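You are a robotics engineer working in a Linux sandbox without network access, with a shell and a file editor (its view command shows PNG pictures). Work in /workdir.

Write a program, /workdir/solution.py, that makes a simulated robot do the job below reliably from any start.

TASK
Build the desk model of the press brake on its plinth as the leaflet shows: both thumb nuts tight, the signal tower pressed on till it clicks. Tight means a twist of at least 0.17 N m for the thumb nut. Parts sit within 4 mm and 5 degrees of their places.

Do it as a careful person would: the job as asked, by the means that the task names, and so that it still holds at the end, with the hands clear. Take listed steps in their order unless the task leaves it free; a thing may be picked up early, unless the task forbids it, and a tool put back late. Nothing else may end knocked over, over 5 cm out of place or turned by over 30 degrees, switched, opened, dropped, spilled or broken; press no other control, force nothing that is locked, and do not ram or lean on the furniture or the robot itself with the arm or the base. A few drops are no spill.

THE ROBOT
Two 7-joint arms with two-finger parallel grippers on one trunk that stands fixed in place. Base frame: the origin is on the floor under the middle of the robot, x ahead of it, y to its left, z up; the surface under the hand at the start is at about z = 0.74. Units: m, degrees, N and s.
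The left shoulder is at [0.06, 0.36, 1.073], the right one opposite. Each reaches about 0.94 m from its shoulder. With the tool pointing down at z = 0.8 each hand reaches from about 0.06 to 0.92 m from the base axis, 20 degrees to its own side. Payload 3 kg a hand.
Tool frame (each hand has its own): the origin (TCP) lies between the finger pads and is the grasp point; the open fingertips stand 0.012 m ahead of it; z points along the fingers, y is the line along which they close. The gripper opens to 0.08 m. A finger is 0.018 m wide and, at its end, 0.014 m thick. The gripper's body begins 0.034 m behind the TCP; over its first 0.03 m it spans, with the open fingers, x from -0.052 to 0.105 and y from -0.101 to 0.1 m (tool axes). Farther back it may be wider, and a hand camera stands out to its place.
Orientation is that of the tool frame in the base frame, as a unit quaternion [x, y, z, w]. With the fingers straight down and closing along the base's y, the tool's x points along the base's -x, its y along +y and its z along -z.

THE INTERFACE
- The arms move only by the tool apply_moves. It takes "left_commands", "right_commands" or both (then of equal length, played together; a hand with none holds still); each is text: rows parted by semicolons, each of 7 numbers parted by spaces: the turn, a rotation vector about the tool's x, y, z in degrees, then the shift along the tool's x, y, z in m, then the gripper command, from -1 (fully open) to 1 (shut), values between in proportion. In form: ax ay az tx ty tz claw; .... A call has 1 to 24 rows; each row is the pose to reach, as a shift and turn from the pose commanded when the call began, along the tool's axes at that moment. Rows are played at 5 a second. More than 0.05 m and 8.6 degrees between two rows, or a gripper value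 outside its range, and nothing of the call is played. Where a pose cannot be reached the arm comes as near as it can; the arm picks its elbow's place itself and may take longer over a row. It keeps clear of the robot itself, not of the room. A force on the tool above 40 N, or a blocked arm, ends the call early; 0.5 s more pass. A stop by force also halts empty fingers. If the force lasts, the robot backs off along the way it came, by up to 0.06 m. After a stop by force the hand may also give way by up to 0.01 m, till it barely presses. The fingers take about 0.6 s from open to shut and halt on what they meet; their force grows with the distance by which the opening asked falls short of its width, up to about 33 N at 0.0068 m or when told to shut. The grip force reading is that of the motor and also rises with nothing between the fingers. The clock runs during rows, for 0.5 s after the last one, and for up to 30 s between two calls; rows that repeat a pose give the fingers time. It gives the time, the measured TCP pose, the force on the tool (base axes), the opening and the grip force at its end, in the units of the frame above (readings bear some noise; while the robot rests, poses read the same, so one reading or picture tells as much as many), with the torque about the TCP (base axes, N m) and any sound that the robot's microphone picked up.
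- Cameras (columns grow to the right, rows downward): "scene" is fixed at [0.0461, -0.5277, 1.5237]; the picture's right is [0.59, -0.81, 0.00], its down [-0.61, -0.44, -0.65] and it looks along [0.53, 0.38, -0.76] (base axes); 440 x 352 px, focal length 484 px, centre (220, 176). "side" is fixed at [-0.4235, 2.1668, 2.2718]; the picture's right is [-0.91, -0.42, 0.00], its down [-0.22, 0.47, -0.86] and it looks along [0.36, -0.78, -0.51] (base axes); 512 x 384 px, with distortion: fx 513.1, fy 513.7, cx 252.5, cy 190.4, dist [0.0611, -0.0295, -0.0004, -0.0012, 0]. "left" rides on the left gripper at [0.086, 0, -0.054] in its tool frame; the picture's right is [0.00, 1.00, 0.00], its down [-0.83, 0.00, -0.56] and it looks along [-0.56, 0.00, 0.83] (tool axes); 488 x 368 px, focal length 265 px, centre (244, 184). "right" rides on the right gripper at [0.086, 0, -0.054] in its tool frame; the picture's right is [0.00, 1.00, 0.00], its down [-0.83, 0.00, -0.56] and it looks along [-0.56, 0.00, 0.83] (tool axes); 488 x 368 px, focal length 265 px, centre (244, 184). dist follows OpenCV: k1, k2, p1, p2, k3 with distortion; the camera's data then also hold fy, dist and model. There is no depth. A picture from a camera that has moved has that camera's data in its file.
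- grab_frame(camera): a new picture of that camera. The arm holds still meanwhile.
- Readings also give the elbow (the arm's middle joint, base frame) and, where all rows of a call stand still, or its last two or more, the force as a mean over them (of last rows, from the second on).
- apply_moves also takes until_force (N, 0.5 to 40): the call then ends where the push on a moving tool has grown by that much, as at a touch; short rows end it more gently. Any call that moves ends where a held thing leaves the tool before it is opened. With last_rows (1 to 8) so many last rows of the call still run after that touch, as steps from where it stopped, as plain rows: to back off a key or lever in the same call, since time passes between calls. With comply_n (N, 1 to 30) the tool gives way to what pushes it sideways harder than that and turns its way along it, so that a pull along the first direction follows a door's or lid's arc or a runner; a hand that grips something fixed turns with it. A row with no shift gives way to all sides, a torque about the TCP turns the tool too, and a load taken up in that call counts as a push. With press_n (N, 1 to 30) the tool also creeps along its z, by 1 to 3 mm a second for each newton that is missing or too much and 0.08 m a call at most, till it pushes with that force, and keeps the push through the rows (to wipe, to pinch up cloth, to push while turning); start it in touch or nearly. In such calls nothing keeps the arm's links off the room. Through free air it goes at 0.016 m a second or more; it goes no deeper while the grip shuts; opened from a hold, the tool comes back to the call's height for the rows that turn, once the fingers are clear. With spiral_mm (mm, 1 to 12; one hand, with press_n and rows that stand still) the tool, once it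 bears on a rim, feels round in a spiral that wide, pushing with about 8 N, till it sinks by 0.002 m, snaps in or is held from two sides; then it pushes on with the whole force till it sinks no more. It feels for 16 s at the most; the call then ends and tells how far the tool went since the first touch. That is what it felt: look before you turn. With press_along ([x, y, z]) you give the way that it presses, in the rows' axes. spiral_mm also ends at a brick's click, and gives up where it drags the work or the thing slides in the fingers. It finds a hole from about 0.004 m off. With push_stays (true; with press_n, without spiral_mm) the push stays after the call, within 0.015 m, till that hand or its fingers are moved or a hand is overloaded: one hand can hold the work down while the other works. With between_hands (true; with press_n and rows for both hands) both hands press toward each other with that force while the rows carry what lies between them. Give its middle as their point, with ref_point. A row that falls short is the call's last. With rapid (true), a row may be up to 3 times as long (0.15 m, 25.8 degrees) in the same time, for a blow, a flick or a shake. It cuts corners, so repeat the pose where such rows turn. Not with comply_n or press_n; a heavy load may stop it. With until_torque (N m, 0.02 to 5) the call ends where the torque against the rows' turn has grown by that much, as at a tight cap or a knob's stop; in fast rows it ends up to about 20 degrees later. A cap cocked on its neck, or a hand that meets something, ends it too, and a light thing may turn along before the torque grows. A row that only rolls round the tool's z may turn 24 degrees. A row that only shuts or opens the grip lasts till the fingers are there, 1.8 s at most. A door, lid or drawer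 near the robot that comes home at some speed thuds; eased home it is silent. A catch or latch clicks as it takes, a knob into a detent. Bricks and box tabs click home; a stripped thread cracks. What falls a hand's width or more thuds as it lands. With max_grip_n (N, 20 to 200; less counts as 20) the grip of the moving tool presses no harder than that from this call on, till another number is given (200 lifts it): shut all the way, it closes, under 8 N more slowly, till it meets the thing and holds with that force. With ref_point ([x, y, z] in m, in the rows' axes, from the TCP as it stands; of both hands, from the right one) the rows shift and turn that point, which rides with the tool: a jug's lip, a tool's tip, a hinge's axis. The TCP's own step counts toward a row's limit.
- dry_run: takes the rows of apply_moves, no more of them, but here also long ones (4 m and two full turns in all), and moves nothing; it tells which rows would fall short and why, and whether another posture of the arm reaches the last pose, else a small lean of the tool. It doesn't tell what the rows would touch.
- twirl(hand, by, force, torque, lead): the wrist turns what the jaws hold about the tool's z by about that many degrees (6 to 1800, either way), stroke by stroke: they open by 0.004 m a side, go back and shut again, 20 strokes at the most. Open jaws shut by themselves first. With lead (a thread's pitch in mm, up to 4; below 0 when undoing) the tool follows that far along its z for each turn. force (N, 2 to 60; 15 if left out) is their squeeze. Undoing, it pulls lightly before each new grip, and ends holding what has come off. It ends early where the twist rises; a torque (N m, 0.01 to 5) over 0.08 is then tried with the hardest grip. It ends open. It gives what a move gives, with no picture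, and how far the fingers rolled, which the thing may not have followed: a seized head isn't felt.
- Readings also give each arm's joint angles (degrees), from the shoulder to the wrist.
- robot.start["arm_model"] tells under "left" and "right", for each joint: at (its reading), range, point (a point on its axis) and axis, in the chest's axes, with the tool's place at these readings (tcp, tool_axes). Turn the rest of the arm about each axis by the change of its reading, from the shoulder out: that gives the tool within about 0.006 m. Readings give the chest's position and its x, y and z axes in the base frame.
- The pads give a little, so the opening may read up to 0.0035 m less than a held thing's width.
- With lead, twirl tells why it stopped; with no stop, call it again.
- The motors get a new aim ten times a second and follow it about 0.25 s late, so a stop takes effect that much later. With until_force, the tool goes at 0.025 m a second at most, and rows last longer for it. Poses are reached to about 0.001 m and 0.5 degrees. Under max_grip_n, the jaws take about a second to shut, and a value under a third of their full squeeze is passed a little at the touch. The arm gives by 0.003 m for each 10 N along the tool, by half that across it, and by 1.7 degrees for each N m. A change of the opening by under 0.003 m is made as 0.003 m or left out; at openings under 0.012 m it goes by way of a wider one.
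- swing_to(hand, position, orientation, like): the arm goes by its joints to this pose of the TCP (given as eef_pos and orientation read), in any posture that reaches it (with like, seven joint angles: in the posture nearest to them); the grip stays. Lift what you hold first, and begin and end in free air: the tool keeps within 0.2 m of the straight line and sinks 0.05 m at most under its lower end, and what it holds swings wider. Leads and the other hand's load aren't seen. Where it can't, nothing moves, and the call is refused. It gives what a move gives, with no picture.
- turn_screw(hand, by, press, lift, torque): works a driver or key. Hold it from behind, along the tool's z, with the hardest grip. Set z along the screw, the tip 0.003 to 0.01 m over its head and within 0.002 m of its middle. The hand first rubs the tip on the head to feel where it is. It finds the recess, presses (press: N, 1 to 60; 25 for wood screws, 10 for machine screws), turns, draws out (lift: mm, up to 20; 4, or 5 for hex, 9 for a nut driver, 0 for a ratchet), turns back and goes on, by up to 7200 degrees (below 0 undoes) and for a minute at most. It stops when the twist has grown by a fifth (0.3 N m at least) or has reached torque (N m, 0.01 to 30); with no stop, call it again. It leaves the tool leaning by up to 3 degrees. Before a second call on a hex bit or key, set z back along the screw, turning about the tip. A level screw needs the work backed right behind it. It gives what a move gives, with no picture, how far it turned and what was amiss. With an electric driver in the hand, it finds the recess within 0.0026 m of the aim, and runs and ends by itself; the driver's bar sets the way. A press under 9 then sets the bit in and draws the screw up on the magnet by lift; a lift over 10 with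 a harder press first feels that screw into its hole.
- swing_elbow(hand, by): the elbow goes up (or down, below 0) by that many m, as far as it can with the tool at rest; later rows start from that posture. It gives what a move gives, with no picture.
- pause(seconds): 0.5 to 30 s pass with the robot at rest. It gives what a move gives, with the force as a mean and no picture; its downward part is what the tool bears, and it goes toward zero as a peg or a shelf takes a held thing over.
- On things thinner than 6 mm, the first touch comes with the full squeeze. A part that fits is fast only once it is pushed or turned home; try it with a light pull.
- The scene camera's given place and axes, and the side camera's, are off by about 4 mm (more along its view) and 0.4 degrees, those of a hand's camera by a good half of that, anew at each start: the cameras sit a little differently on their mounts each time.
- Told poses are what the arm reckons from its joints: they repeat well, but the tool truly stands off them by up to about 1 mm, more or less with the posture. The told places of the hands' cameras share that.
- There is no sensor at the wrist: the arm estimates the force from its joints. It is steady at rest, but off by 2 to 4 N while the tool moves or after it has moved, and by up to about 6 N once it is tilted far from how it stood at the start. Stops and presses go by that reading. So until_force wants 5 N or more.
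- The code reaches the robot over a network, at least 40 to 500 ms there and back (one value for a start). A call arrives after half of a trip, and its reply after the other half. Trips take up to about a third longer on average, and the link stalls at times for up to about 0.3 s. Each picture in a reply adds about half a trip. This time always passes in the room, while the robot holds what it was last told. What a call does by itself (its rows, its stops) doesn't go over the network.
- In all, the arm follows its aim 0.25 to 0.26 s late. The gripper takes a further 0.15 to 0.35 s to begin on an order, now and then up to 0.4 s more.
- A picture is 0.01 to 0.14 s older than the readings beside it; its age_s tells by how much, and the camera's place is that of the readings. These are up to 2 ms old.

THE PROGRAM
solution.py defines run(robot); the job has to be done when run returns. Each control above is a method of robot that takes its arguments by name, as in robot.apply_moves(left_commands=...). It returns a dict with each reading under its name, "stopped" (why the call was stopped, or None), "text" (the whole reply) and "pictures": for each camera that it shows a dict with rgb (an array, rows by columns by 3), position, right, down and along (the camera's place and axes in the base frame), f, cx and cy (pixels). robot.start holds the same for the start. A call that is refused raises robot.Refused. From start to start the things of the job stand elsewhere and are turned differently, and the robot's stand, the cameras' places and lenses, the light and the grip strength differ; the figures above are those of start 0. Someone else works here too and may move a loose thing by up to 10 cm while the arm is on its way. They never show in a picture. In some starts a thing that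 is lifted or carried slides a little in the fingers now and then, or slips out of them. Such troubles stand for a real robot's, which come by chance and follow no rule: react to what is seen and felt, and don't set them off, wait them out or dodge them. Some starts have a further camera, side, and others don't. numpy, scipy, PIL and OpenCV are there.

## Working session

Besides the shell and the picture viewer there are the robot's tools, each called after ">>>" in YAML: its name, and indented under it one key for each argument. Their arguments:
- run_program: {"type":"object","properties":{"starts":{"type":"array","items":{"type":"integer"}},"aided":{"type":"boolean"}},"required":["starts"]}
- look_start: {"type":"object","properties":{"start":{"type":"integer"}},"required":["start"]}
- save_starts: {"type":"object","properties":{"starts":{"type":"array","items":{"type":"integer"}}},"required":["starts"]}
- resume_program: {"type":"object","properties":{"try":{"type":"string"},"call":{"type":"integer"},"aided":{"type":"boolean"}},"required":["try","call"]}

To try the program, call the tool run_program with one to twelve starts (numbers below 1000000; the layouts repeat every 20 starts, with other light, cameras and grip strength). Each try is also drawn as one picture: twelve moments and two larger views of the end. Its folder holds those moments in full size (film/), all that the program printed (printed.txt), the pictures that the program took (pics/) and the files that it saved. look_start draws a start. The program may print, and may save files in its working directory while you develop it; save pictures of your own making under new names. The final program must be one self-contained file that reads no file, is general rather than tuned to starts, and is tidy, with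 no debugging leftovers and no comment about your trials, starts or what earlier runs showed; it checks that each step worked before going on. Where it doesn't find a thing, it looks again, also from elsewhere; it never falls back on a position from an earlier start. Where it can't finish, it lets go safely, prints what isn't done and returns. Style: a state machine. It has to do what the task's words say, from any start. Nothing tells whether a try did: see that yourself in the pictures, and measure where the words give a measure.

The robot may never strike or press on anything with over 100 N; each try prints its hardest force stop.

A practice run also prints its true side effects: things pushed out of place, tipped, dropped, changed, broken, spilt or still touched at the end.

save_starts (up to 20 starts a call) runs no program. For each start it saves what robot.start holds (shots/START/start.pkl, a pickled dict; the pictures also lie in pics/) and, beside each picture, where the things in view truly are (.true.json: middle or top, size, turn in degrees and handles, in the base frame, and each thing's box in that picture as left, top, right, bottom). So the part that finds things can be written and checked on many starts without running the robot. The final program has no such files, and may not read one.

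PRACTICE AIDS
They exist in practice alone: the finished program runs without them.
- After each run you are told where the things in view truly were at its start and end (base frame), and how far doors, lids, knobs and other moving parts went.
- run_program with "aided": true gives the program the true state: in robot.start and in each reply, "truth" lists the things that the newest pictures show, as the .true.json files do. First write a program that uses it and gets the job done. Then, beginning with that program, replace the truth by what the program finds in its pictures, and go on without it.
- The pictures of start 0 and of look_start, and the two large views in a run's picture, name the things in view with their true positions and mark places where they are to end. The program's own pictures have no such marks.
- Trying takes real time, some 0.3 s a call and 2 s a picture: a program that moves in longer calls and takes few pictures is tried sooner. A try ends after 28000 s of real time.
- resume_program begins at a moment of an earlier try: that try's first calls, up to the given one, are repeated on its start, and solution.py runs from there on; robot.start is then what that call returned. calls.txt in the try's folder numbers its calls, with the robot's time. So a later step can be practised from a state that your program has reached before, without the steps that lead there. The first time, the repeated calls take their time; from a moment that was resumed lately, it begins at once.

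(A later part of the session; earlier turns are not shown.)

```bash
cd /workdir && wc -l src/*.py dev/hooks.py tools/*.py && cat src/a_geom.py src/b_models.py
```

```text
   182 src/a_geom.py
   156 src/b_models.py
   337 src/c_vision.py
   173 src/d_arm.py
   117 src/e_bench.py
   232 src/f_plan.py
   370 src/g_job.py
    83 dev/hooks.py
    54 tools/cal0.py
    36 tools/data.py
    51 tools/dims.py
     4 tools/ed.py
    34 tools/geo.py
    12 tools/ins.py
    15 tools/layouts.py
    16 tools/leaf.py
    15 tools/lg.py
    43 tools/mock.py
    12 tools/mont.py
    12 tools/partview.py
    36 tools/plantest.py
    13 tools/realplan.py
    19 tools/st.py
    37 tools/vw.py
  2059 total
"""Builds the desk model of the press brake, step by step as its leaflet shows."""

import itertools
from collections import Counter
from dataclasses import dataclass
from enum import Enum, auto

import cv2
import numpy as np
from numpy.linalg import inv as inverse
from scipy.optimize import least_squares
from scipy.spatial import cKDTree
from scipy.spatial.transform import Rotation

MM = 0.001
UP = np.array([0.0, 0.0, 1.0])


# ---------------------------------------------------------------- poses (4 x 4 matrices)

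def pose(position=(0, 0, 0), rotation=None):
    result = np.eye(4)
    result[:3, 3] = position
    if rotation is not None:
        result[:3, :3] = rotation
    return result


def shift(x=0.0, y=0.0, z=0.0):
    return pose((x, y, z))


def raised(frame, height):
    return shift(z=height) @ frame


def turn(axis, degrees):
    c, s = np.cos(np.radians(degrees)), np.sin(np.radians(degrees))
    i, j = {"x": (1, 2), "y": (2, 0), "z": (0, 1)}[axis]
    result = np.eye(4)
    result[i, i], result[i, j], result[j, i], result[j, j] = c, -s, s, c
    return result


def apply(frame, points):
    return np.asarray(points) @ frame[:3, :3].T + frame[:3, 3]


def nudge(vector):
    """The pose for a shift (m) and a rotation vector (rad), or a stack of poses for rows of them."""
    result = np.tile(np.eye(4), (*vector.shape[:-1], 1, 1))
    result[..., :3, 3], result[..., :3, :3] = vector[..., :3], Rotation.from_rotvec(vector[..., 3:6]).as_matrix()
    return result


def offset(frame):
    """The shift and the rotation vector of a pose."""
    return np.r_[frame[:3, 3], Rotation.from_matrix(frame[:3, :3]).as_rotvec()]


def gap(first, second):
    """Distance (m) and angle (degrees) between two poses."""
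    change = offset(inverse(first) @ second)
    return np.linalg.norm(change[:3]), np.degrees(np.linalg.norm(change[3:]))


def heading(frame):
    return np.degrees(np.arctan2(frame[1, 0] - frame[0, 1], frame[0, 0] + frame[1, 1]))


def lean(frame):
    return np.degrees(np.arccos(np.clip(frame[2, 2], -1, 1)))


def wrap(degrees, period=360.0):
    return (degrees + period / 2) % period - period / 2


def unit(vectors):
    return vectors / np.maximum(np.linalg.norm(vectors, axis=-1, keepdims=True), 1e-12)


# ---------------------------------------------------------------- shapes

class Prism:
    """Outlines (mm; inner ones are holes) drawn out along one axis from low to high."""

    def __init__(self, axis, low, high, *outlines, colour=None):
        self.order = {"x": [1, 2, 0], "y": [0, 2, 1], "z": [0, 1, 2]}[axis]
        self.low, self.high, self.colour = low * MM, high * MM, colour
        self.loops = [np.array(outline, float) * MM for outline in outlines]
        self.starts = np.vstack(self.loops)
        self.sides = np.vstack([np.roll(loop, -1, 0) - loop for loop in self.loops])
        self.before = np.vstack([loop - np.roll(loop, 1, 0) for loop in self.loops])
        self.corners = np.vstack([self.lift(self.starts, self.low), self.lift(self.starts, self.high)])

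    def lift(self, flat, height):
        points = np.empty((len(flat), 3))
        points[:, self.order[:2]] = flat
        points[:, self.order[2]] = height
        return points

    def encloses(self, flat):
        rel = flat[:, None] - self.starts
        spans = (rel[..., 1] < 0) != (rel[..., 1] < self.sides[:, 1])
        left = (rel[..., 0] * self.sides[:, 1] - rel[..., 1] * self.sides[:, 0]) * self.sides[:, 1] < 0
        return (spans & left).sum(1) % 2 == 1

    def hides(self, points, eye):
        """Which of the lines from the points to the eye pass through the prism."""
        rays = eye - points
        rays = np.where(np.abs(rays) < 1e-9, 1e-9, rays)
        near, far = (self.corners.min(0) - points) / rays, (self.corners.max(0) - points) / rays
        enter = np.maximum(np.minimum(near, far).max(1), 0.002)
        leave = np.minimum(np.maximum(near, far).min(1), 1.0)
        hidden = leave - enter > 1e-4
        if hidden.any():
            first = (points + rays * (enter + 2e-5)[:, None])[hidden][:, self.order[:2]]
            run = (rays * (leave - enter - 4e-5)[:, None])[hidden][:, self.order[:2]][:, None]
            rel = self.starts - first[:, None]
            cross = run[..., 0] * self.sides[:, 1] - run[..., 1] * self.sides[:, 0] + 1e-18
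            on_ray = (rel[..., 0] * self.sides[:, 1] - rel[..., 1] * self.sides[:, 0]) / cross
            on_side = (rel[..., 0] * run[..., 1] - rel[..., 1] * run[..., 0]) / cross
            crosses = ((on_ray > 0) & (on_ray < 1) & (on_side >= 0) & (on_side <= 1)).any(1)
            hidden[hidden] = crosses | self.encloses(first)
        return hidden

    def rim(self, spacing):
        """Middles and spans of short pieces of the outlines."""
        counts = np.maximum(1, np.round(np.linalg.norm(self.sides, axis=1) / spacing)).astype(int)
        side = np.repeat(np.arange(len(counts)), counts)
        number = np.arange(len(side)) - np.repeat(np.cumsum(counts) - counts, counts)
        spans = self.sides[side] / counts[side, None]
        return self.starts[side] + spans * (number[:, None] + 0.5), spans

    def layers(self, spacing):
        """Middles and thickness of thin slices along the axis."""
        count = max(1, round((self.high - self.low) / spacing))
        thickness = (self.high - self.low) / count
        return self.low + (np.arange(count) + 0.5) * thickness, thickness

    def edges(self, eye, spacing):
        """Middles and spans of pieces of the creases and of the outline as the eye sees it."""
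        flat, spans = self.rim(spacing)
        sight = eye[self.order[:2]] - self.starts
        facing = [s[:, 0] * sight[:, 1] - s[:, 1] * sight[:, 0] for s in (self.sides, self.before)]
        sharp = (unit(self.sides) * unit(self.before)).sum(1) < 0.8
        uprights = self.starts[sharp | (facing[0] * facing[1] < 0)]
        heights, thickness = self.layers(spacing)
        points = [self.lift(flat, self.low), self.lift(flat, self.high)] + [self.lift(uprights, h) for h in heights]
        spans = [self.lift(spans, 0)] * 2 + [self.lift(uprights * 0, thickness)] * len(heights)
        return np.vstack(points), np.vstack(spans)

    def faces(self, spacing):
        """Middles of patches of the surface, and their normals, as long as the patches are large."""
        flat, spans = self.rim(spacing)
        heights, thickness = self.layers(spacing)
        least, size = self.starts.min(0), np.ptp(self.starts, axis=0)
        counts = np.maximum(1, np.round(size / spacing)).astype(int)
        grid = least + (np.indices(counts).reshape(2, -1).T + 0.5) * size / counts
        grid = grid[self.encloses(grid)]
        points = [self.lift(grid, self.low), self.lift(grid, self.high)] + [self.lift(flat, h) for h in heights]
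        normals = [self.lift(grid * 0, np.prod(size / counts))] * 2
        normals += [self.lift(spans[:, ::-1] * [thickness, -thickness], 0)] * len(heights)
        return np.vstack(points), np.vstack(normals)


def rectangle(x0, x1, y0, y1):
    return [(x0, y0), (x1, y0), (x1, y1), (x0, y1)]


def circle(radius, x=0.0, y=0.0):
    angles = np.arange(24) * np.pi / 12
    return np.c_[x + 1.005 * radius * np.cos(angles), y + 1.005 * radius * np.sin(angles)]


def mirrored(half):
    return half + [(-x, y) for x, y in reversed(half)]


def block(x0, x1, y0, y1, z0, z1, colour=None):
    return Prism("z", z0, z1, rectangle(x0, x1, y0, y1), colour=colour)
# ---------------------------------------------------------------- the kit (sizes in mm)

TABLE_Z = 0.74
HAND = [(-21, 21, -102, 102, -70, -35), (-32, 32, -104, 104, -125, -70), (-54, -20, -19, 19, -82, -41),
        (66, 106, -22, 22, -80, -34), (20, 80, -8, 8, -95, -55), (-62, 62, -62, 62, -260, -105)]


class Kind:
    """One sort of thing. Its z is up when it is in place, and the fingers close along its y.

    symmetry: the turn about z after which it looks the same (0: any turn)
    grips: x and z of each grasp point, the width between the fingers there and their turn, if any; the best first
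    travel: how far above its place it may first touch the model
    proud: how far above its place it stands till it is screwed or pressed home
    bypass: where, from its place, it comes down to get past a neighbour
    """

    def __init__(self, name, prisms, symmetry=360, grips=(), travel=15, proud=0, bypass=None):
        self.name, self.prisms, self.symmetry, self.turns = name, prisms, symmetry, symmetry > 0
        self.grips = [(x * MM, z * MM, width * MM, sum(yaw)) for x, z, width, *yaw in grips]
        self.travel, self.proud = travel * MM, proud * MM
        self.bypass = np.array(bypass or (0, 0, travel)) * MM
        self.corners = np.vstack([prism.corners for prism in prisms])
        self.middle = (self.corners.min(0) + self.corners.max(0)) / 2
        self.size = np.linalg.norm(np.ptp(self.corners, axis=0))
        spacing = max(6 * MM, self.size / 40)
        self.cloud = np.vstack([self.corners] + [prism.edges(np.ones(3), spacing)[0] for prism in prisms]
                               + [prism.faces(2 * spacing)[0] for prism in prisms])
        faces = [prism.faces(max(2 * MM, self.size / 40)) for prism in prisms]
        self.patches, self.normals = map(np.vstack, zip(*faces))
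        self.colours = [prism.colour for prism, (points, _) in zip(prisms, faces) for _ in points]

    def alike(self, frame):
        """The poses in which it looks the same as in this one."""
        return [frame @ turn("z", degrees) for degrees in range(0, 360, self.symmetry or 15)]

    def on_table(self, frame):
        return shift(z=TABLE_Z - apply(frame, self.corners)[:, 2].min()) @ frame


def plate(outline, colour):
    return Prism("y", -1.5, 1.5, outline, colour=colour)


def drum(radius, low, high, colour, bore=0.0, x=0.0):
    return Prism("z", low, high, *[circle(r, x) for r in (radius, bore) if r], colour=colour)


def tab(half):
    return [(half - 2, -15), (half, -12), (half, 0)]


def notch(depth):
    return [(57, 0), (60, 6), (60, depth), (64, depth), (64, 6), (67, 0), (74, 0)]


def slot(x, y, half_x=2.2, half_y=2.2):
    return rectangle(x - half_x, x + half_x, y - half_y, y + half_y)


PLINTH = Kind("plinth", [Prism(
    "z", -18, 0, rectangle(-106, 106, -60, 60), slot(16, -32, half_x=40.7), slot(16, 10, half_x=20.7),
    slot(-46, 16, half_y=30.7), slot(78, 16, half_y=30.7), circle(5.6, -90, -40), circle(5.6, -90, 36),
    colour="light")])
PLATE_RACK = Kind("rack of plates", [block(-86, 86, -80, 117, -18, -1, "light")])
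FRAME_RACK = Kind("rack of frames", [block(-120, 60, -62, 62, -18, -1, "light")])
LEAFLET = Kind("leaflet", [Prism("x", -210, 210, [(0, 0), (148, 257), (175, 0)], colour="light")])

GAUGE = Kind("back gauge", [
    plate(mirrored(tab(19.7) + [(25.9, 0), (25.9, 30.3), (43.9, 30.3), (43.9, 48)]), "grey"),
    block(-36, -28, -14.4, -1.5, 42.8, 47.4, "yellow"), block(28, 36, -14.4, -1.5, 42.8, 47.4, "yellow")],
    grips=[(0, 36, 3), (0, 44, 3), (14, 44, 3), (-14, 44, 3)])
BED = Kind("bed", [
    plate(mirrored(tab(39.7) + [(69.9, 0), (69.9, 44), (52.2, 44), (50.3, 41), (50.3, 36)]), "grey")],
    symmetry=180, grips=[(0, 27, 3), (0, 33, 3), (35, 32, 3), (-35, 32, 3), (61, 39, 3), (-61, 39, 3)])
DIE = Kind("die", [
    Prism("x", -50, 50, mirrored([(1.85, 8), (1.85, 1.5), (2.85, 0), (7, 0), (7, 16), (3.5, 16), (0.01, 12)]),
          colour="grey")], symmetry=180, grips=[(0, 14.5, 14), (25, 14.5, 14), (-25, 14.5, 14)], travel=16)
FRAME = Kind("side frame", [
    plate([(-22, -15), (34, -15), (36, -12), (36, 0), (46, 0), (46, 120), (37.2, 120), (36, 117), (36, 104),
           (32, 104), (32, 117), (30.8, 120), (-38.8, 120), (-40, 117), (-40, 98), (-44, 98), (-44, 117),
           (-45.2, 120), (-52, 120), (-52, 80), (4, 80), (10, 74), (10, 36), (4, 30), (-39, 30), (-39, 0),
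           (-24, 0), (-24, -12)], "teal"),
    drum(2.9, 120, 130, "grey")], grips=[(17, 107, 3), (17, 114, 3), (-17, 107, 3), (-22, 114, 3)], bypass=(3, 0, 44))
TIE_BAR = Kind("tie bar", [plate(mirrored(notch(22) + [(74, 37.3)]), "grey")],
               symmetry=180, grips=[(0, 31, 3), (35, 33, 3), (-35, 33, 3)], travel=38)
RAM = Kind("ram", [
    plate(mirrored(notch(28) + [(74, 49.8), (53, 49.8), (51.5, 45), (30.5, 45), (29, 49.8)]), "red"),
    plate(rectangle(-46, 46, -14, 0), "grey")],
    symmetry=180, grips=[(0, 38, 3), (0, 45, 3), (35, 41, 3), (-35, 41, 3)], travel=50)
HOUSING = Kind("drive housing", [
    block(-14.7, 14.7, -10.1, 3.5, 0.4, 40.5, "teal"), block(-13, 13, -10.4, -10.1, 2, 38.5, "cream"),
    Prism("x", -10, 10, [(3.5, 35.5), (7.5, 35.5), (7.5, 23.7), (10.4, 23.7), (10.4, 38.2), (3.5, 38.2)],
          colour="teal")], grips=[(0, 35, 20.7), (0, 35, 29.4, 90)], travel=17, bypass=(0, -2, 42))
COVER = Kind("top cover", [
    Prism("z", 0, 3, rectangle(-74, 74, -24, 24), circle(3.6, -62), circle(3.6, 62), colour="dark"),
    block(-23.5, 23.5, -16.9, 16.9, 3, 19.5, "dark"), drum(2.8, 19.5, 29, "grey")],
    symmetry=180, grips=[(0, 18, 34), (0, 18, 47, 90)], travel=10)
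NUT = Kind("thumb nut", [drum(7, 0, 6, "yellow"), drum(11.8, 6, 13.5, "yellow", bore=3.1)],
           symmetry=0, grips=[(0, 15, 24)], travel=7, proud=6)
TOWER = Kind("signal tower", [
    drum(6.8, 0, 9.5, "dark"), drum(6.8, 9.5, 16.6, "green"), drum(6.8, 16.6, 24, "yellow"), drum(6.8, 24, 31, "red")],
    symmetry=0, grips=[(0, 22, 14)], travel=10, proud=3)
POST = Kind("fence post", [drum(5, -15, 0, "red"), drum(6.8, 0, 77.6, "red"), drum(3, 77.6, 91, "red")],
            symmetry=0, grips=[(0, 92, 6)])
PANEL = Kind("fence panel", [
    Prism("y", -1.5, 1.5, rectangle(-30, 30, 0, 76), rectangle(-26, 26, 4, 36.5), rectangle(-26, 26, 39.5, 72),
          colour="dark"),
    drum(8, 67.3, 76, "dark", bore=3.5, x=-38), drum(8, 67.3, 76, "dark", bore=3.5, x=38)],
    symmetry=180, grips=[(21, 80, 3), (-21, 80, 3), (41, 81.5, 16, -7), (-41, 81.5, 16, -7)], travel=81)


class Thing:
    """A thing and where it is believed to be (None: not known).

    seat: its place in the plinth's frame; bearers: the things that it is set on
    rack, berth: the rack that it comes in and its place there
    """

    def __init__(self, kind, seat=None, bearers=(), rack=None, berth=None):
        self.kind, self.seat, self.bearers, self.rack, self.berth = kind, seat, list(bearers), rack, berth
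        self.pose = None
        self.fitted = self.fastened = False

    @property
    def middle(self):
        return apply(self.pose, self.kind.middle)

    @property
    def cloud(self):
        return apply(self.pose, self.kind.cloud)


def place(x, y, z, degrees=0):
    return shift(x * MM, y * MM, z * MM) @ turn("z", degrees)


def make_kit():
    """The plinth, the two racks, the leaflet, and the parts of each of the leaflet's steps."""
    plinth, plates, frames = Thing(PLINTH, seat=np.eye(4)), Thing(PLATE_RACK), Thing(FRAME_RACK)
    gauge = Thing(GAUGE, place(16, 10, 0), [plinth], plates, place(0, -50, 0))
    bed = Thing(BED, place(16, -32, 0), [plinth], plates, place(0, 0, 0))
    die = Thing(DIE, place(16, -32, 28), [bed])
    sides = [Thing(FRAME, place(x, 10, 0, 90), [plinth], frames, place(berth, -6, 0, 90))
             for x, berth in ((-46, -96), (78, -46))]
    ram = Thing(RAM, place(16, -32, 70), sides, plates, place(0, 100, -1))
    tie_bar = Thing(TIE_BAR, place(16, 44, 82), sides, plates, place(0, 50, -15))
    housings = [Thing(HOUSING, place(x, -37.6, 79.5), [ram]) for x in (-25, 57)]
    cover = Thing(COVER, place(16, 10, 120), sides)
    nuts = [Thing(NUT, place(x, 10, 123), [cover] + sides) for x in (-46, 78)]
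    tower = Thing(TOWER, place(16, 10, 139.5), [cover])
    posts = [Thing(POST, place(-90, y, 0), [plinth], frames, place(42, berth, 0))
             for y, berth in ((36, -32), (-40, 32))]
    panel = Thing(PANEL, place(-90, -2, 10.3, 90), posts, frames, place(0, 0, -15, 90))
    steps = [[gauge, bed], [die], sides, [ram, tie_bar], housings, [cover], nuts, [*posts, tower], [panel]]
    return plinth, [plates, frames], Thing(LEAFLET), steps
```

```bash
cd /workdir && cat src/c_vision.py
```

```text
# ---------------------------------------------------------------- seeing

COLOURS = ("wood", "grey", "light", "dark", "teal", "green", "red", "yellow", "cream")
IN_ANY_LIGHT = {"light": "grey", "dark": "grey"}
EDGE_ANGLES = np.arange(0, 180, 15)


def fingers(opening):
    """The two fingers, a little oversize, in the tool's frame."""
    outline = np.array([(-1, 13), (15, 13), (15, -5), (27, -26), (27, -41), (9, -41), (9, -7), (-1, -7)])
    return [Prism("x", -11, 11, (outline + (opening / 2 / MM, 0)) * (side, 1)) for side in (1, -1)]


def hand(opening):
    return fingers(opening) + [block(*box) for box in HAND]


def colour_masks(image, woods):
    """Sorts the pixels by colour. The standard is the table's wood, whose shades in one camera gather in woods."""
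    logs = np.log(cv2.GaussianBlur(image, (0, 0), 0.8) + 3)
    shades = np.dstack([logs[..., 0] - logs[..., 1], logs[..., 1] - logs[..., 2], logs[..., 1]])
    brown = (np.abs(shades[..., 0] - 0.25) < 0.15) & (np.abs(shades[..., 1] - 0.33) < 0.17)
    woods.append(np.median(shades[brown], 0) if brown.any() else (0.2, 0.3, 4.5))
    red, yellow, light = np.moveaxis(shades - (*np.median(woods, 0)[:2], woods[-1][2]), 2, 0)
    grey = (np.abs(red + 0.22) < 0.1) & (np.abs(yellow + 0.31) < 0.12)
    masks = {"wood": (np.abs(red) < 0.07) & (np.abs(yellow) < 0.12),
             "grey": grey, "light": grey & (light > -0.6), "dark": grey & (light < -0.4),
             "teal": (red < -0.36) & (yellow < -0.2), "green": (red < -0.3) & (yellow > -0.2),
             "red": red > 0.38, "yellow": (yellow > 0.25) & (np.abs(red) < 0.38),
             "cream": (np.abs(red + 0.17) < 0.1) & (np.abs(yellow + 0.15) < 0.1)}
    return np.dstack([masks[colour] for colour in COLOURS])


def edge_strength(slope, brightness):
    contrast = (slope / (brightness + 40)) ** 2
    return contrast / (contrast + 0.05 ** 2)


def edge_maps(image):
    """For each direction, how near each pixel is to a strong edge that faces that way, from 0 to 255."""
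    dx, dy = (cv2.Sobel(image, -1, *order, scale=1 / 8) for order in ((1, 0), (0, 1)))
    slope = np.sqrt((dx ** 2 + dy ** 2).sum(2))
    angle = np.arctan2(2 * (dx * dy).sum(2), (dx ** 2 - dy ** 2).sum(2)) / 2
    grid, across = np.float32(np.dstack(np.indices(slope.shape)[::-1])), np.dstack([np.cos(angle), np.sin(angle)])
    beside = np.maximum(*(cv2.remap(slope, grid + side * across, None, cv2.INTER_LINEAR) for side in (1, -1)))
    strength = np.uint8(255 * (slope >= beside) * edge_strength(slope, image.mean(2)))
    sharp = strength[..., None] * (np.abs(wrap(np.degrees(angle)[..., None] - EDGE_ANGLES, 180)) < 22)
    return np.max([np.uint8(share * cv2.dilate(sharp, np.ones((size, size), np.uint8)))
                   for size, share in ((1, 1), (3, 0.75), (5, 0.45), (9, 0.28), (15, 0.16), (27, 0.08))], 0)


def in_sight(points, eye, solids):
    """Which of the points the eye sees past the solids (each a pose and its prisms)."""
    seen = np.ones(len(points), bool)
    for frame, prisms in solids:
        local, local_eye = apply(inverse(frame), points), apply(inverse(frame), eye)
        for prism in prisms:
            seen[seen] = ~prism.hides(local[seen], local_eye)
    return seen


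class View:
    """A picture from a hand's camera."""

    def __init__(self, picture, arm, other):
        self.arm, self.focal = arm, picture["f"]
        self.centre = np.array([picture["cx"], picture["cy"]]) - 0.5
        axes = np.array([picture["right"], picture["down"], picture["along"]]).T
        self.told_camera = pose(picture["position"], Rotation.from_matrix(axes).as_matrix())
        self.hands = [(arm.pose, fingers(arm.read("opening"))), (other.pose, hand(other.read("opening")))]
        self.image = cv2.GaussianBlur(picture["rgb"].astype(np.float32), (0, 0), 0.6)
        self.colours, self.edges = colour_masks(self.image, arm.woods), edge_maps(self.image)

    @property
    def camera(self):
        return pose(self.arm.bias) @ self.told_camera @ self.arm.mount

    def pixels(self, local):
        return self.centre + self.focal * local[..., :2] / np.maximum(local[..., 2:], 0.01)

    def project(self, points):
        return self.pixels(apply(inverse(self.camera), points))

    def sample(self, maps, layers, points, moves):
        """The value of each point's layer of the maps at its place in the picture, after each of the moves."""
        frames = inverse(self.camera) @ moves
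        pixels = self.pixels(points @ frames[:, :3, :3].transpose(0, 2, 1) + frames[:, None, :3, 3]) + 0.5
        columns, rows = (np.clip(pixels[..., axis], 0, maps.shape[1 - axis] - 1).astype(int) for axis in (0, 1))
        return maps[rows, columns, layers]

    def shows(self, points, world):
        """Which of the points are in the picture, hidden neither by a thing nor by a hand."""
        seen = (np.abs(self.project(points) - self.centre) < self.centre - 3).all(1)
        seen[seen] = in_sight(points[seen], self.camera[:3, 3], self.solids(world))
        return seen

    def solids(self, world):
        return self.hands + [(thing.pose, thing.kind.prisms) for thing in world if thing.pose is not None]

    def uncovered(self, world):
        """The pixels that show neither a known thing nor a finger."""
        mask = np.ones(self.image.shape[:2], np.uint8)
        for frame, prisms in self.solids(world):
            for prism in prisms:
                corners = self.project(apply(frame, prism.corners)).round().astype(np.int32)
                cv2.fillConvexPoly(mask, cv2.convexHull(corners), 0)
        return cv2.erode(mask, np.ones((5, 5), np.uint8)) > 0


class Outline:
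    """The edges of some things that one view should show, and the edges that it does show near them."""

    def __init__(self, things, view, world):
        points, spans = [], []
        for thing in things:
            eye = apply(inverse(thing.pose), view.camera[:3, 3])
            for prism in thing.kind.prisms:
                middles, pieces = prism.edges(eye, 5 * np.linalg.norm(eye - thing.kind.middle) / view.focal)
                points.append(apply(thing.pose, middles))
                spans.append(pieces @ thing.pose[:3, :3].T)
        points, spans = np.vstack(points), np.vstack(spans)
        seen = view.shows(points, world)
        self.view, self.points, self.pixels = view, points[seen], view.project(points[seen])
        self.along = (view.project(self.points + 0.1 * spans[seen]) - self.pixels) * 10
        self.across = unit(self.along)[:, ::-1] * (1, -1)
        self.weights = np.minimum(np.linalg.norm(self.along, axis=1) / 5, 2.5)

    def slopes(self, pivot):
        """By how many pixels each edge moves for a shift or turn of the things along the pivot's axes."""
        moved = [apply(pivot @ nudge(step) @ inverse(pivot), self.points) for step in np.eye(6) * 1e-5]
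        return ((self.view.project(np.array(moved)) - self.pixels) * self.across).sum(2).T / 1e-5

    def nearest(self, reach):
        """For each piece, the distance (px) and the strength of the likeliest edge on a line across it."""
        steps = np.arange(-3, 3.1, 0.5)
        line = self.pixels[:, None] + steps[:, None] * self.across[:, None]
        profile = sum(cv2.remap(self.view.image, np.float32(line + part * self.along[:, None]), None,
                                cv2.INTER_CUBIC, borderMode=cv2.BORDER_REPLICATE) for part in (-0.3, 0, 0.3)) / 3
        slope = np.linalg.norm(profile[:, 2:] - profile[:, :-2], axis=2)
        before, here, after = slope[:, :-2], slope[:, 1:-1], slope[:, 2:]
        peak = (here > before) & (here >= after)
        distances = steps[2:-2] + 0.25 * (after - before) / np.where(peak, 2 * here - before - after + 1e-6, np.inf)
        strengths = peak * edge_strength(here, profile[:, 2:-2].mean(2)) * np.exp(-2 * (distances / reach) ** 2)
        best = np.arange(len(strengths)), strengths.argmax(1)
        return distances[best], strengths[best]

    def scores(self, moves):
        """How much of the outline lies on the picture's edges after each of the moves."""
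        some = slice(None, None, len(self.points) // 300 + 1)
        layers = np.round(np.degrees(np.arctan2(*self.across[some].T[::-1])) / EDGE_ANGLES[1]).astype(int)
        found = self.view.sample(self.view.edges, layers % len(EDGE_ANGLES), self.points[some], moves)
        return found @ self.weights[some] * some.step


class Skin:
    """The patches of some things' surface that one view should show, with their colours and areas (px)."""

    def __init__(self, things, view, world):
        points = np.vstack([apply(thing.pose, thing.kind.patches) for thing in things])
        normals = np.vstack([thing.kind.normals @ thing.pose[:3, :3].T for thing in things])
        seen = view.shows(points, world)
        self.view, self.points = view, points[seen]
        self.colours = np.array([COLOURS.index(IN_ANY_LIGHT.get(colour, colour))
                                 for thing in things for colour in thing.kind.colours])[seen]
        self.areas = apparent_areas(self.points, normals[seen], view.camera[:3, 3]) * view.focal ** 2

    def scores(self, moves):
        """The area that has the right colour in the picture after each of the moves."""
        some = slice(None, None, len(self.points) // 150 + 1)
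        found = self.view.sample(self.view.colours, self.colours[some], self.points[some], moves)
        return found @ self.areas[some] * self.areas.sum() / (self.areas[some].sum() + 1e-6)


def apparent_areas(points, normals, eye):
    return np.abs(((points - eye) * normals).sum(1)) / np.linalg.norm(points - eye, axis=1) ** 3


def right_colour(skins, moves):
    return sum(skin.scores(moves) for skin in skins) / (sum(skin.areas.sum() for skin in skins) + 5)


def outlines(things, views, world):
    return [outline for outline in (Outline(things, view, world) for view in views) if len(outline.points)]


def slack(x=0.0, y=0.0, z=0.0, roll=0.0, pitch=0.0, yaw=0.0):
    """How far a thing may be from where it is believed to be, in mm and degrees along its own axes."""
    return np.r_[x * MM, y * MM, z * MM, np.radians([roll, pitch, yaw])]


def least_change(slopes, distances, weights, spread, so_far):
    """One least-squares step toward the picture's edges, drawn back to where the unknowns began."""
    scaled = slopes * spread
    normal = scaled.T @ (scaled * weights[:, None]) + np.eye(len(spread))
    return spread * np.linalg.solve(normal, scaled.T @ (weights * distances) - so_far / np.maximum(spread, 1e-9))


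def evolve(merit, size=48, generations=24):
    """The six numbers from -1 to 1 of the greatest merit, by differential evolution."""
    dice = np.random.default_rng(0)
    herd = dice.uniform(-1, 1, (600, 6)) * np.linspace(0, 1, 600)[:, None] ** 0.5
    merits = merit(herd)
    fittest = np.argsort(-merits)[:size]
    herd, merits = herd[fittest], merits[fittest]
    for _ in range(generations):
        leaders = herd[dice.choice(np.argsort(-merits)[:size // 6], size)]
        young = np.clip(herd + 0.6 * (leaders - herd + dice.permutation(herd) - dice.permutation(herd)), -1, 1)
        young_merits = merit(young)
        better = young_merits > merits
        herd[better], merits[better] = young[better], young_merits[better]
    return herd[merits.argmax()]


def align(things, views, world, bounds, pivot=None):
    """Moves the things as one body till they lie on what the pictures show.

    The bounds hold along the pivot's axes; without one, along those of the first thing.
    """
    pivot = things[0].pose if pivot is None else pivot
    first_poses = [thing.pose for thing in things]

    def moves(steps):
        return pivot @ nudge(steps) @ inverse(pivot)

    def move(step):
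        for thing, first in zip(things, first_poses):
            thing.pose = moves(step) @ first

    def merit(shares):
        trials = moves(shares * bounds)
        return (sum(line.scores(trials) for line in lines) * (0.3 + right_colour(skins, trials))
                * (1 - 0.015 * (shares[:, bounds > 0] ** 2).sum(1)))

    lines, skins = outlines(things, views, world), [Skin(things, view, world) for view in views]
    found = evolve(merit) * bounds if lines else np.zeros(6)
    for reach in (2.0, 1.5, 1.5):
        move(found)
        lines = outlines(things, views, world)
        if lines:
            distances, strengths = np.hstack([line.nearest(reach) for line in lines])
            found += least_change(np.vstack([line.slopes(pivot @ nudge(found)) for line in lines]), distances,
                                  strengths * np.concatenate([line.weights for line in lines]), bounds / 2, found)
    move(found)


def edge_match(things, views, world):
    """The share of the things' edges that the pictures bear out."""
    seen = outlines(things, views, world)
    return sum(line.weights @ line.nearest(2.0)[1] for line in seen) / (sum(line.weights.sum() for line in seen) + 1)


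def colour_match(things, views, world):
    """The share of the things' surface that has the right colour in the pictures."""
    return right_colour([Skin(things, view, world) for view in views], np.eye(4)[None])[0]


def calibrate(arms, plinth, views, world):
    """Finds how each camera sits on its hand, and each arm's bias, from views of the plinth from all round."""
    first, sightings = plinth.pose, []
    for view in views:
        plinth.pose = first
        align([plinth], [view], world, slack(8, 8, 6, yaw=1))
        align([plinth], [view], world, slack(1, 1, 2, 1, 1, 0.5))
        if edge_match([plinth], [view], world) > 0.55:
            line = Outline([plinth], view, world)
            distances, strengths = line.nearest(1.5)
            sightings.append((view, apply(inverse(plinth.pose), line.points),
                              line.pixels + line.across * distances[:, None],
                              line.across * np.sqrt(strengths * line.weights)[:, None]))
    spread = np.concatenate([slack(9, 9, yaw=3)] + [np.r_[slack(2, 2, 3, 0.3, 0.3, 0.3), [0.5 * MM] * 3]] * len(arms))

    def misfits(scaled):
        values = scaled * spread
        plinth.pose = first @ nudge(values)
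        for arm, own in zip(arms, values[6:].reshape(-1, 9)):
            arm.mount, arm.bias = nudge(own), own[6:]
        return np.concatenate([scaled] + [((view.project(apply(plinth.pose, points)) - pixels) * across).sum(1)
                                          for view, points, pixels, across in sightings])

    misfits(least_squares(misfits, np.zeros(len(spread))).x)
    return all(sum(view.arm is arm for view, *_ in sightings) >= 5 for arm in arms)


class Chart:
    """What a set of views shows of the table, apart from the things that are known, as a map from above."""

    CELL, CORNER, SHAPE = 0.003, np.array([0.2, -0.81]), (300, 540)

    def __init__(self, views, world):
        self.views = [(view, view.uncovered(world)) for view in views]
        self.places = self.CORNER + self.CELL * np.dstack(np.indices(self.SHAPE))
        self.layers = {}

    def layer(self, colour, height):
        """For each cell, the share of the views that show the colour at that height above it."""
        level = round(height / 0.006)
        if (colour, level) not in self.layers:
            votes = np.zeros((*self.SHAPE, 2), np.float32)
            for view, uncovered in self.views:
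                plane = (inverse(view.camera) @ shift(*self.CORNER, TABLE_Z + level * 0.006))[:3, [1, 0, 3]]
                lens = np.array([[view.focal, 0, view.centre[0]], [0, view.focal, view.centre[1]], [0, 0, 1]])
                shown = view.colours[..., COLOURS.index(colour)] & uncovered
                votes += cv2.warpPerspective(np.float32(np.dstack([shown, uncovered])),
                                             lens @ plane * (self.CELL, self.CELL, 1), self.SHAPE[::-1],
                                             flags=cv2.INTER_LINEAR | cv2.WARP_INVERSE_MAP)
            self.layers[colour, level] = votes[..., 0] / (votes[..., 1] + 0.2)
        return self.layers[colour, level]

    def presence(self, points, colours):
        """For each cell taken as the origin, the share of the points that are seen in their colours."""
        return sum(np.roll(self.layer(colour, point[2]), -np.round(point[:2] / self.CELL).astype(int), (0, 1))
                   for point, colour in zip(points, colours)) / len(points)

    def guesses(self, things, yaws, table, count=3):
        """The likeliest moves on the table for a group of things that stands at the base's origin."""
        points = np.vstack([apply(thing.pose, thing.kind.patches) for thing in things]) - TABLE_Z * UP
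        colours = np.concatenate([thing.kind.colours for thing in things])
        areas = np.linalg.norm(np.vstack([thing.kind.normals for thing in things]), axis=1) * (points[:, 2] < 0.09)
        some = np.random.default_rng(0).choice(len(points), 70, p=areas / areas.sum())
        low, high = points.min(0) / MM - 9, points.max(0) / MM + 9
        border = block(low[0], high[0], low[1], high[1], 0, 1)
        around = border.lift(border.rim((high - low)[:2].sum() * MM / 14)[0], 0)
        scores = np.array([self.presence(apply(turn("z", yaw), points[some]), colours[some])
                           * (0.2 + self.presence(apply(turn("z", yaw), around), ["wood"] * len(around)))
                           for yaw in yaws])
        best = scores.max(0) * ((self.places > table[0] + 0.01) & (self.places < table[1] - 0.02)).all(2)
        for _ in range(count):
            cell = np.unravel_index(best.argmax(), self.SHAPE)
            if best[cell] > 0.05:
                yield shift(*self.places[cell]) @ turn("z", yaws[scores[:, cell[0], cell[1]].argmax()])
            best[np.linalg.norm(self.places - self.places[cell], axis=2) < 0.025] = 0

    def table(self):
        """The least and the greatest x and y of the table's top."""
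        wood = cv2.morphologyEx(np.uint8(self.layer("wood", 0) > 0.5), cv2.MORPH_OPEN, np.ones((9, 9), np.uint8))
        rows, columns = np.flatnonzero(wood.sum(1) > 40), np.flatnonzero(wood.sum(0) > 30)
        return self.places[rows[0], columns[0]], self.places[rows[-1], columns[-1]]
```

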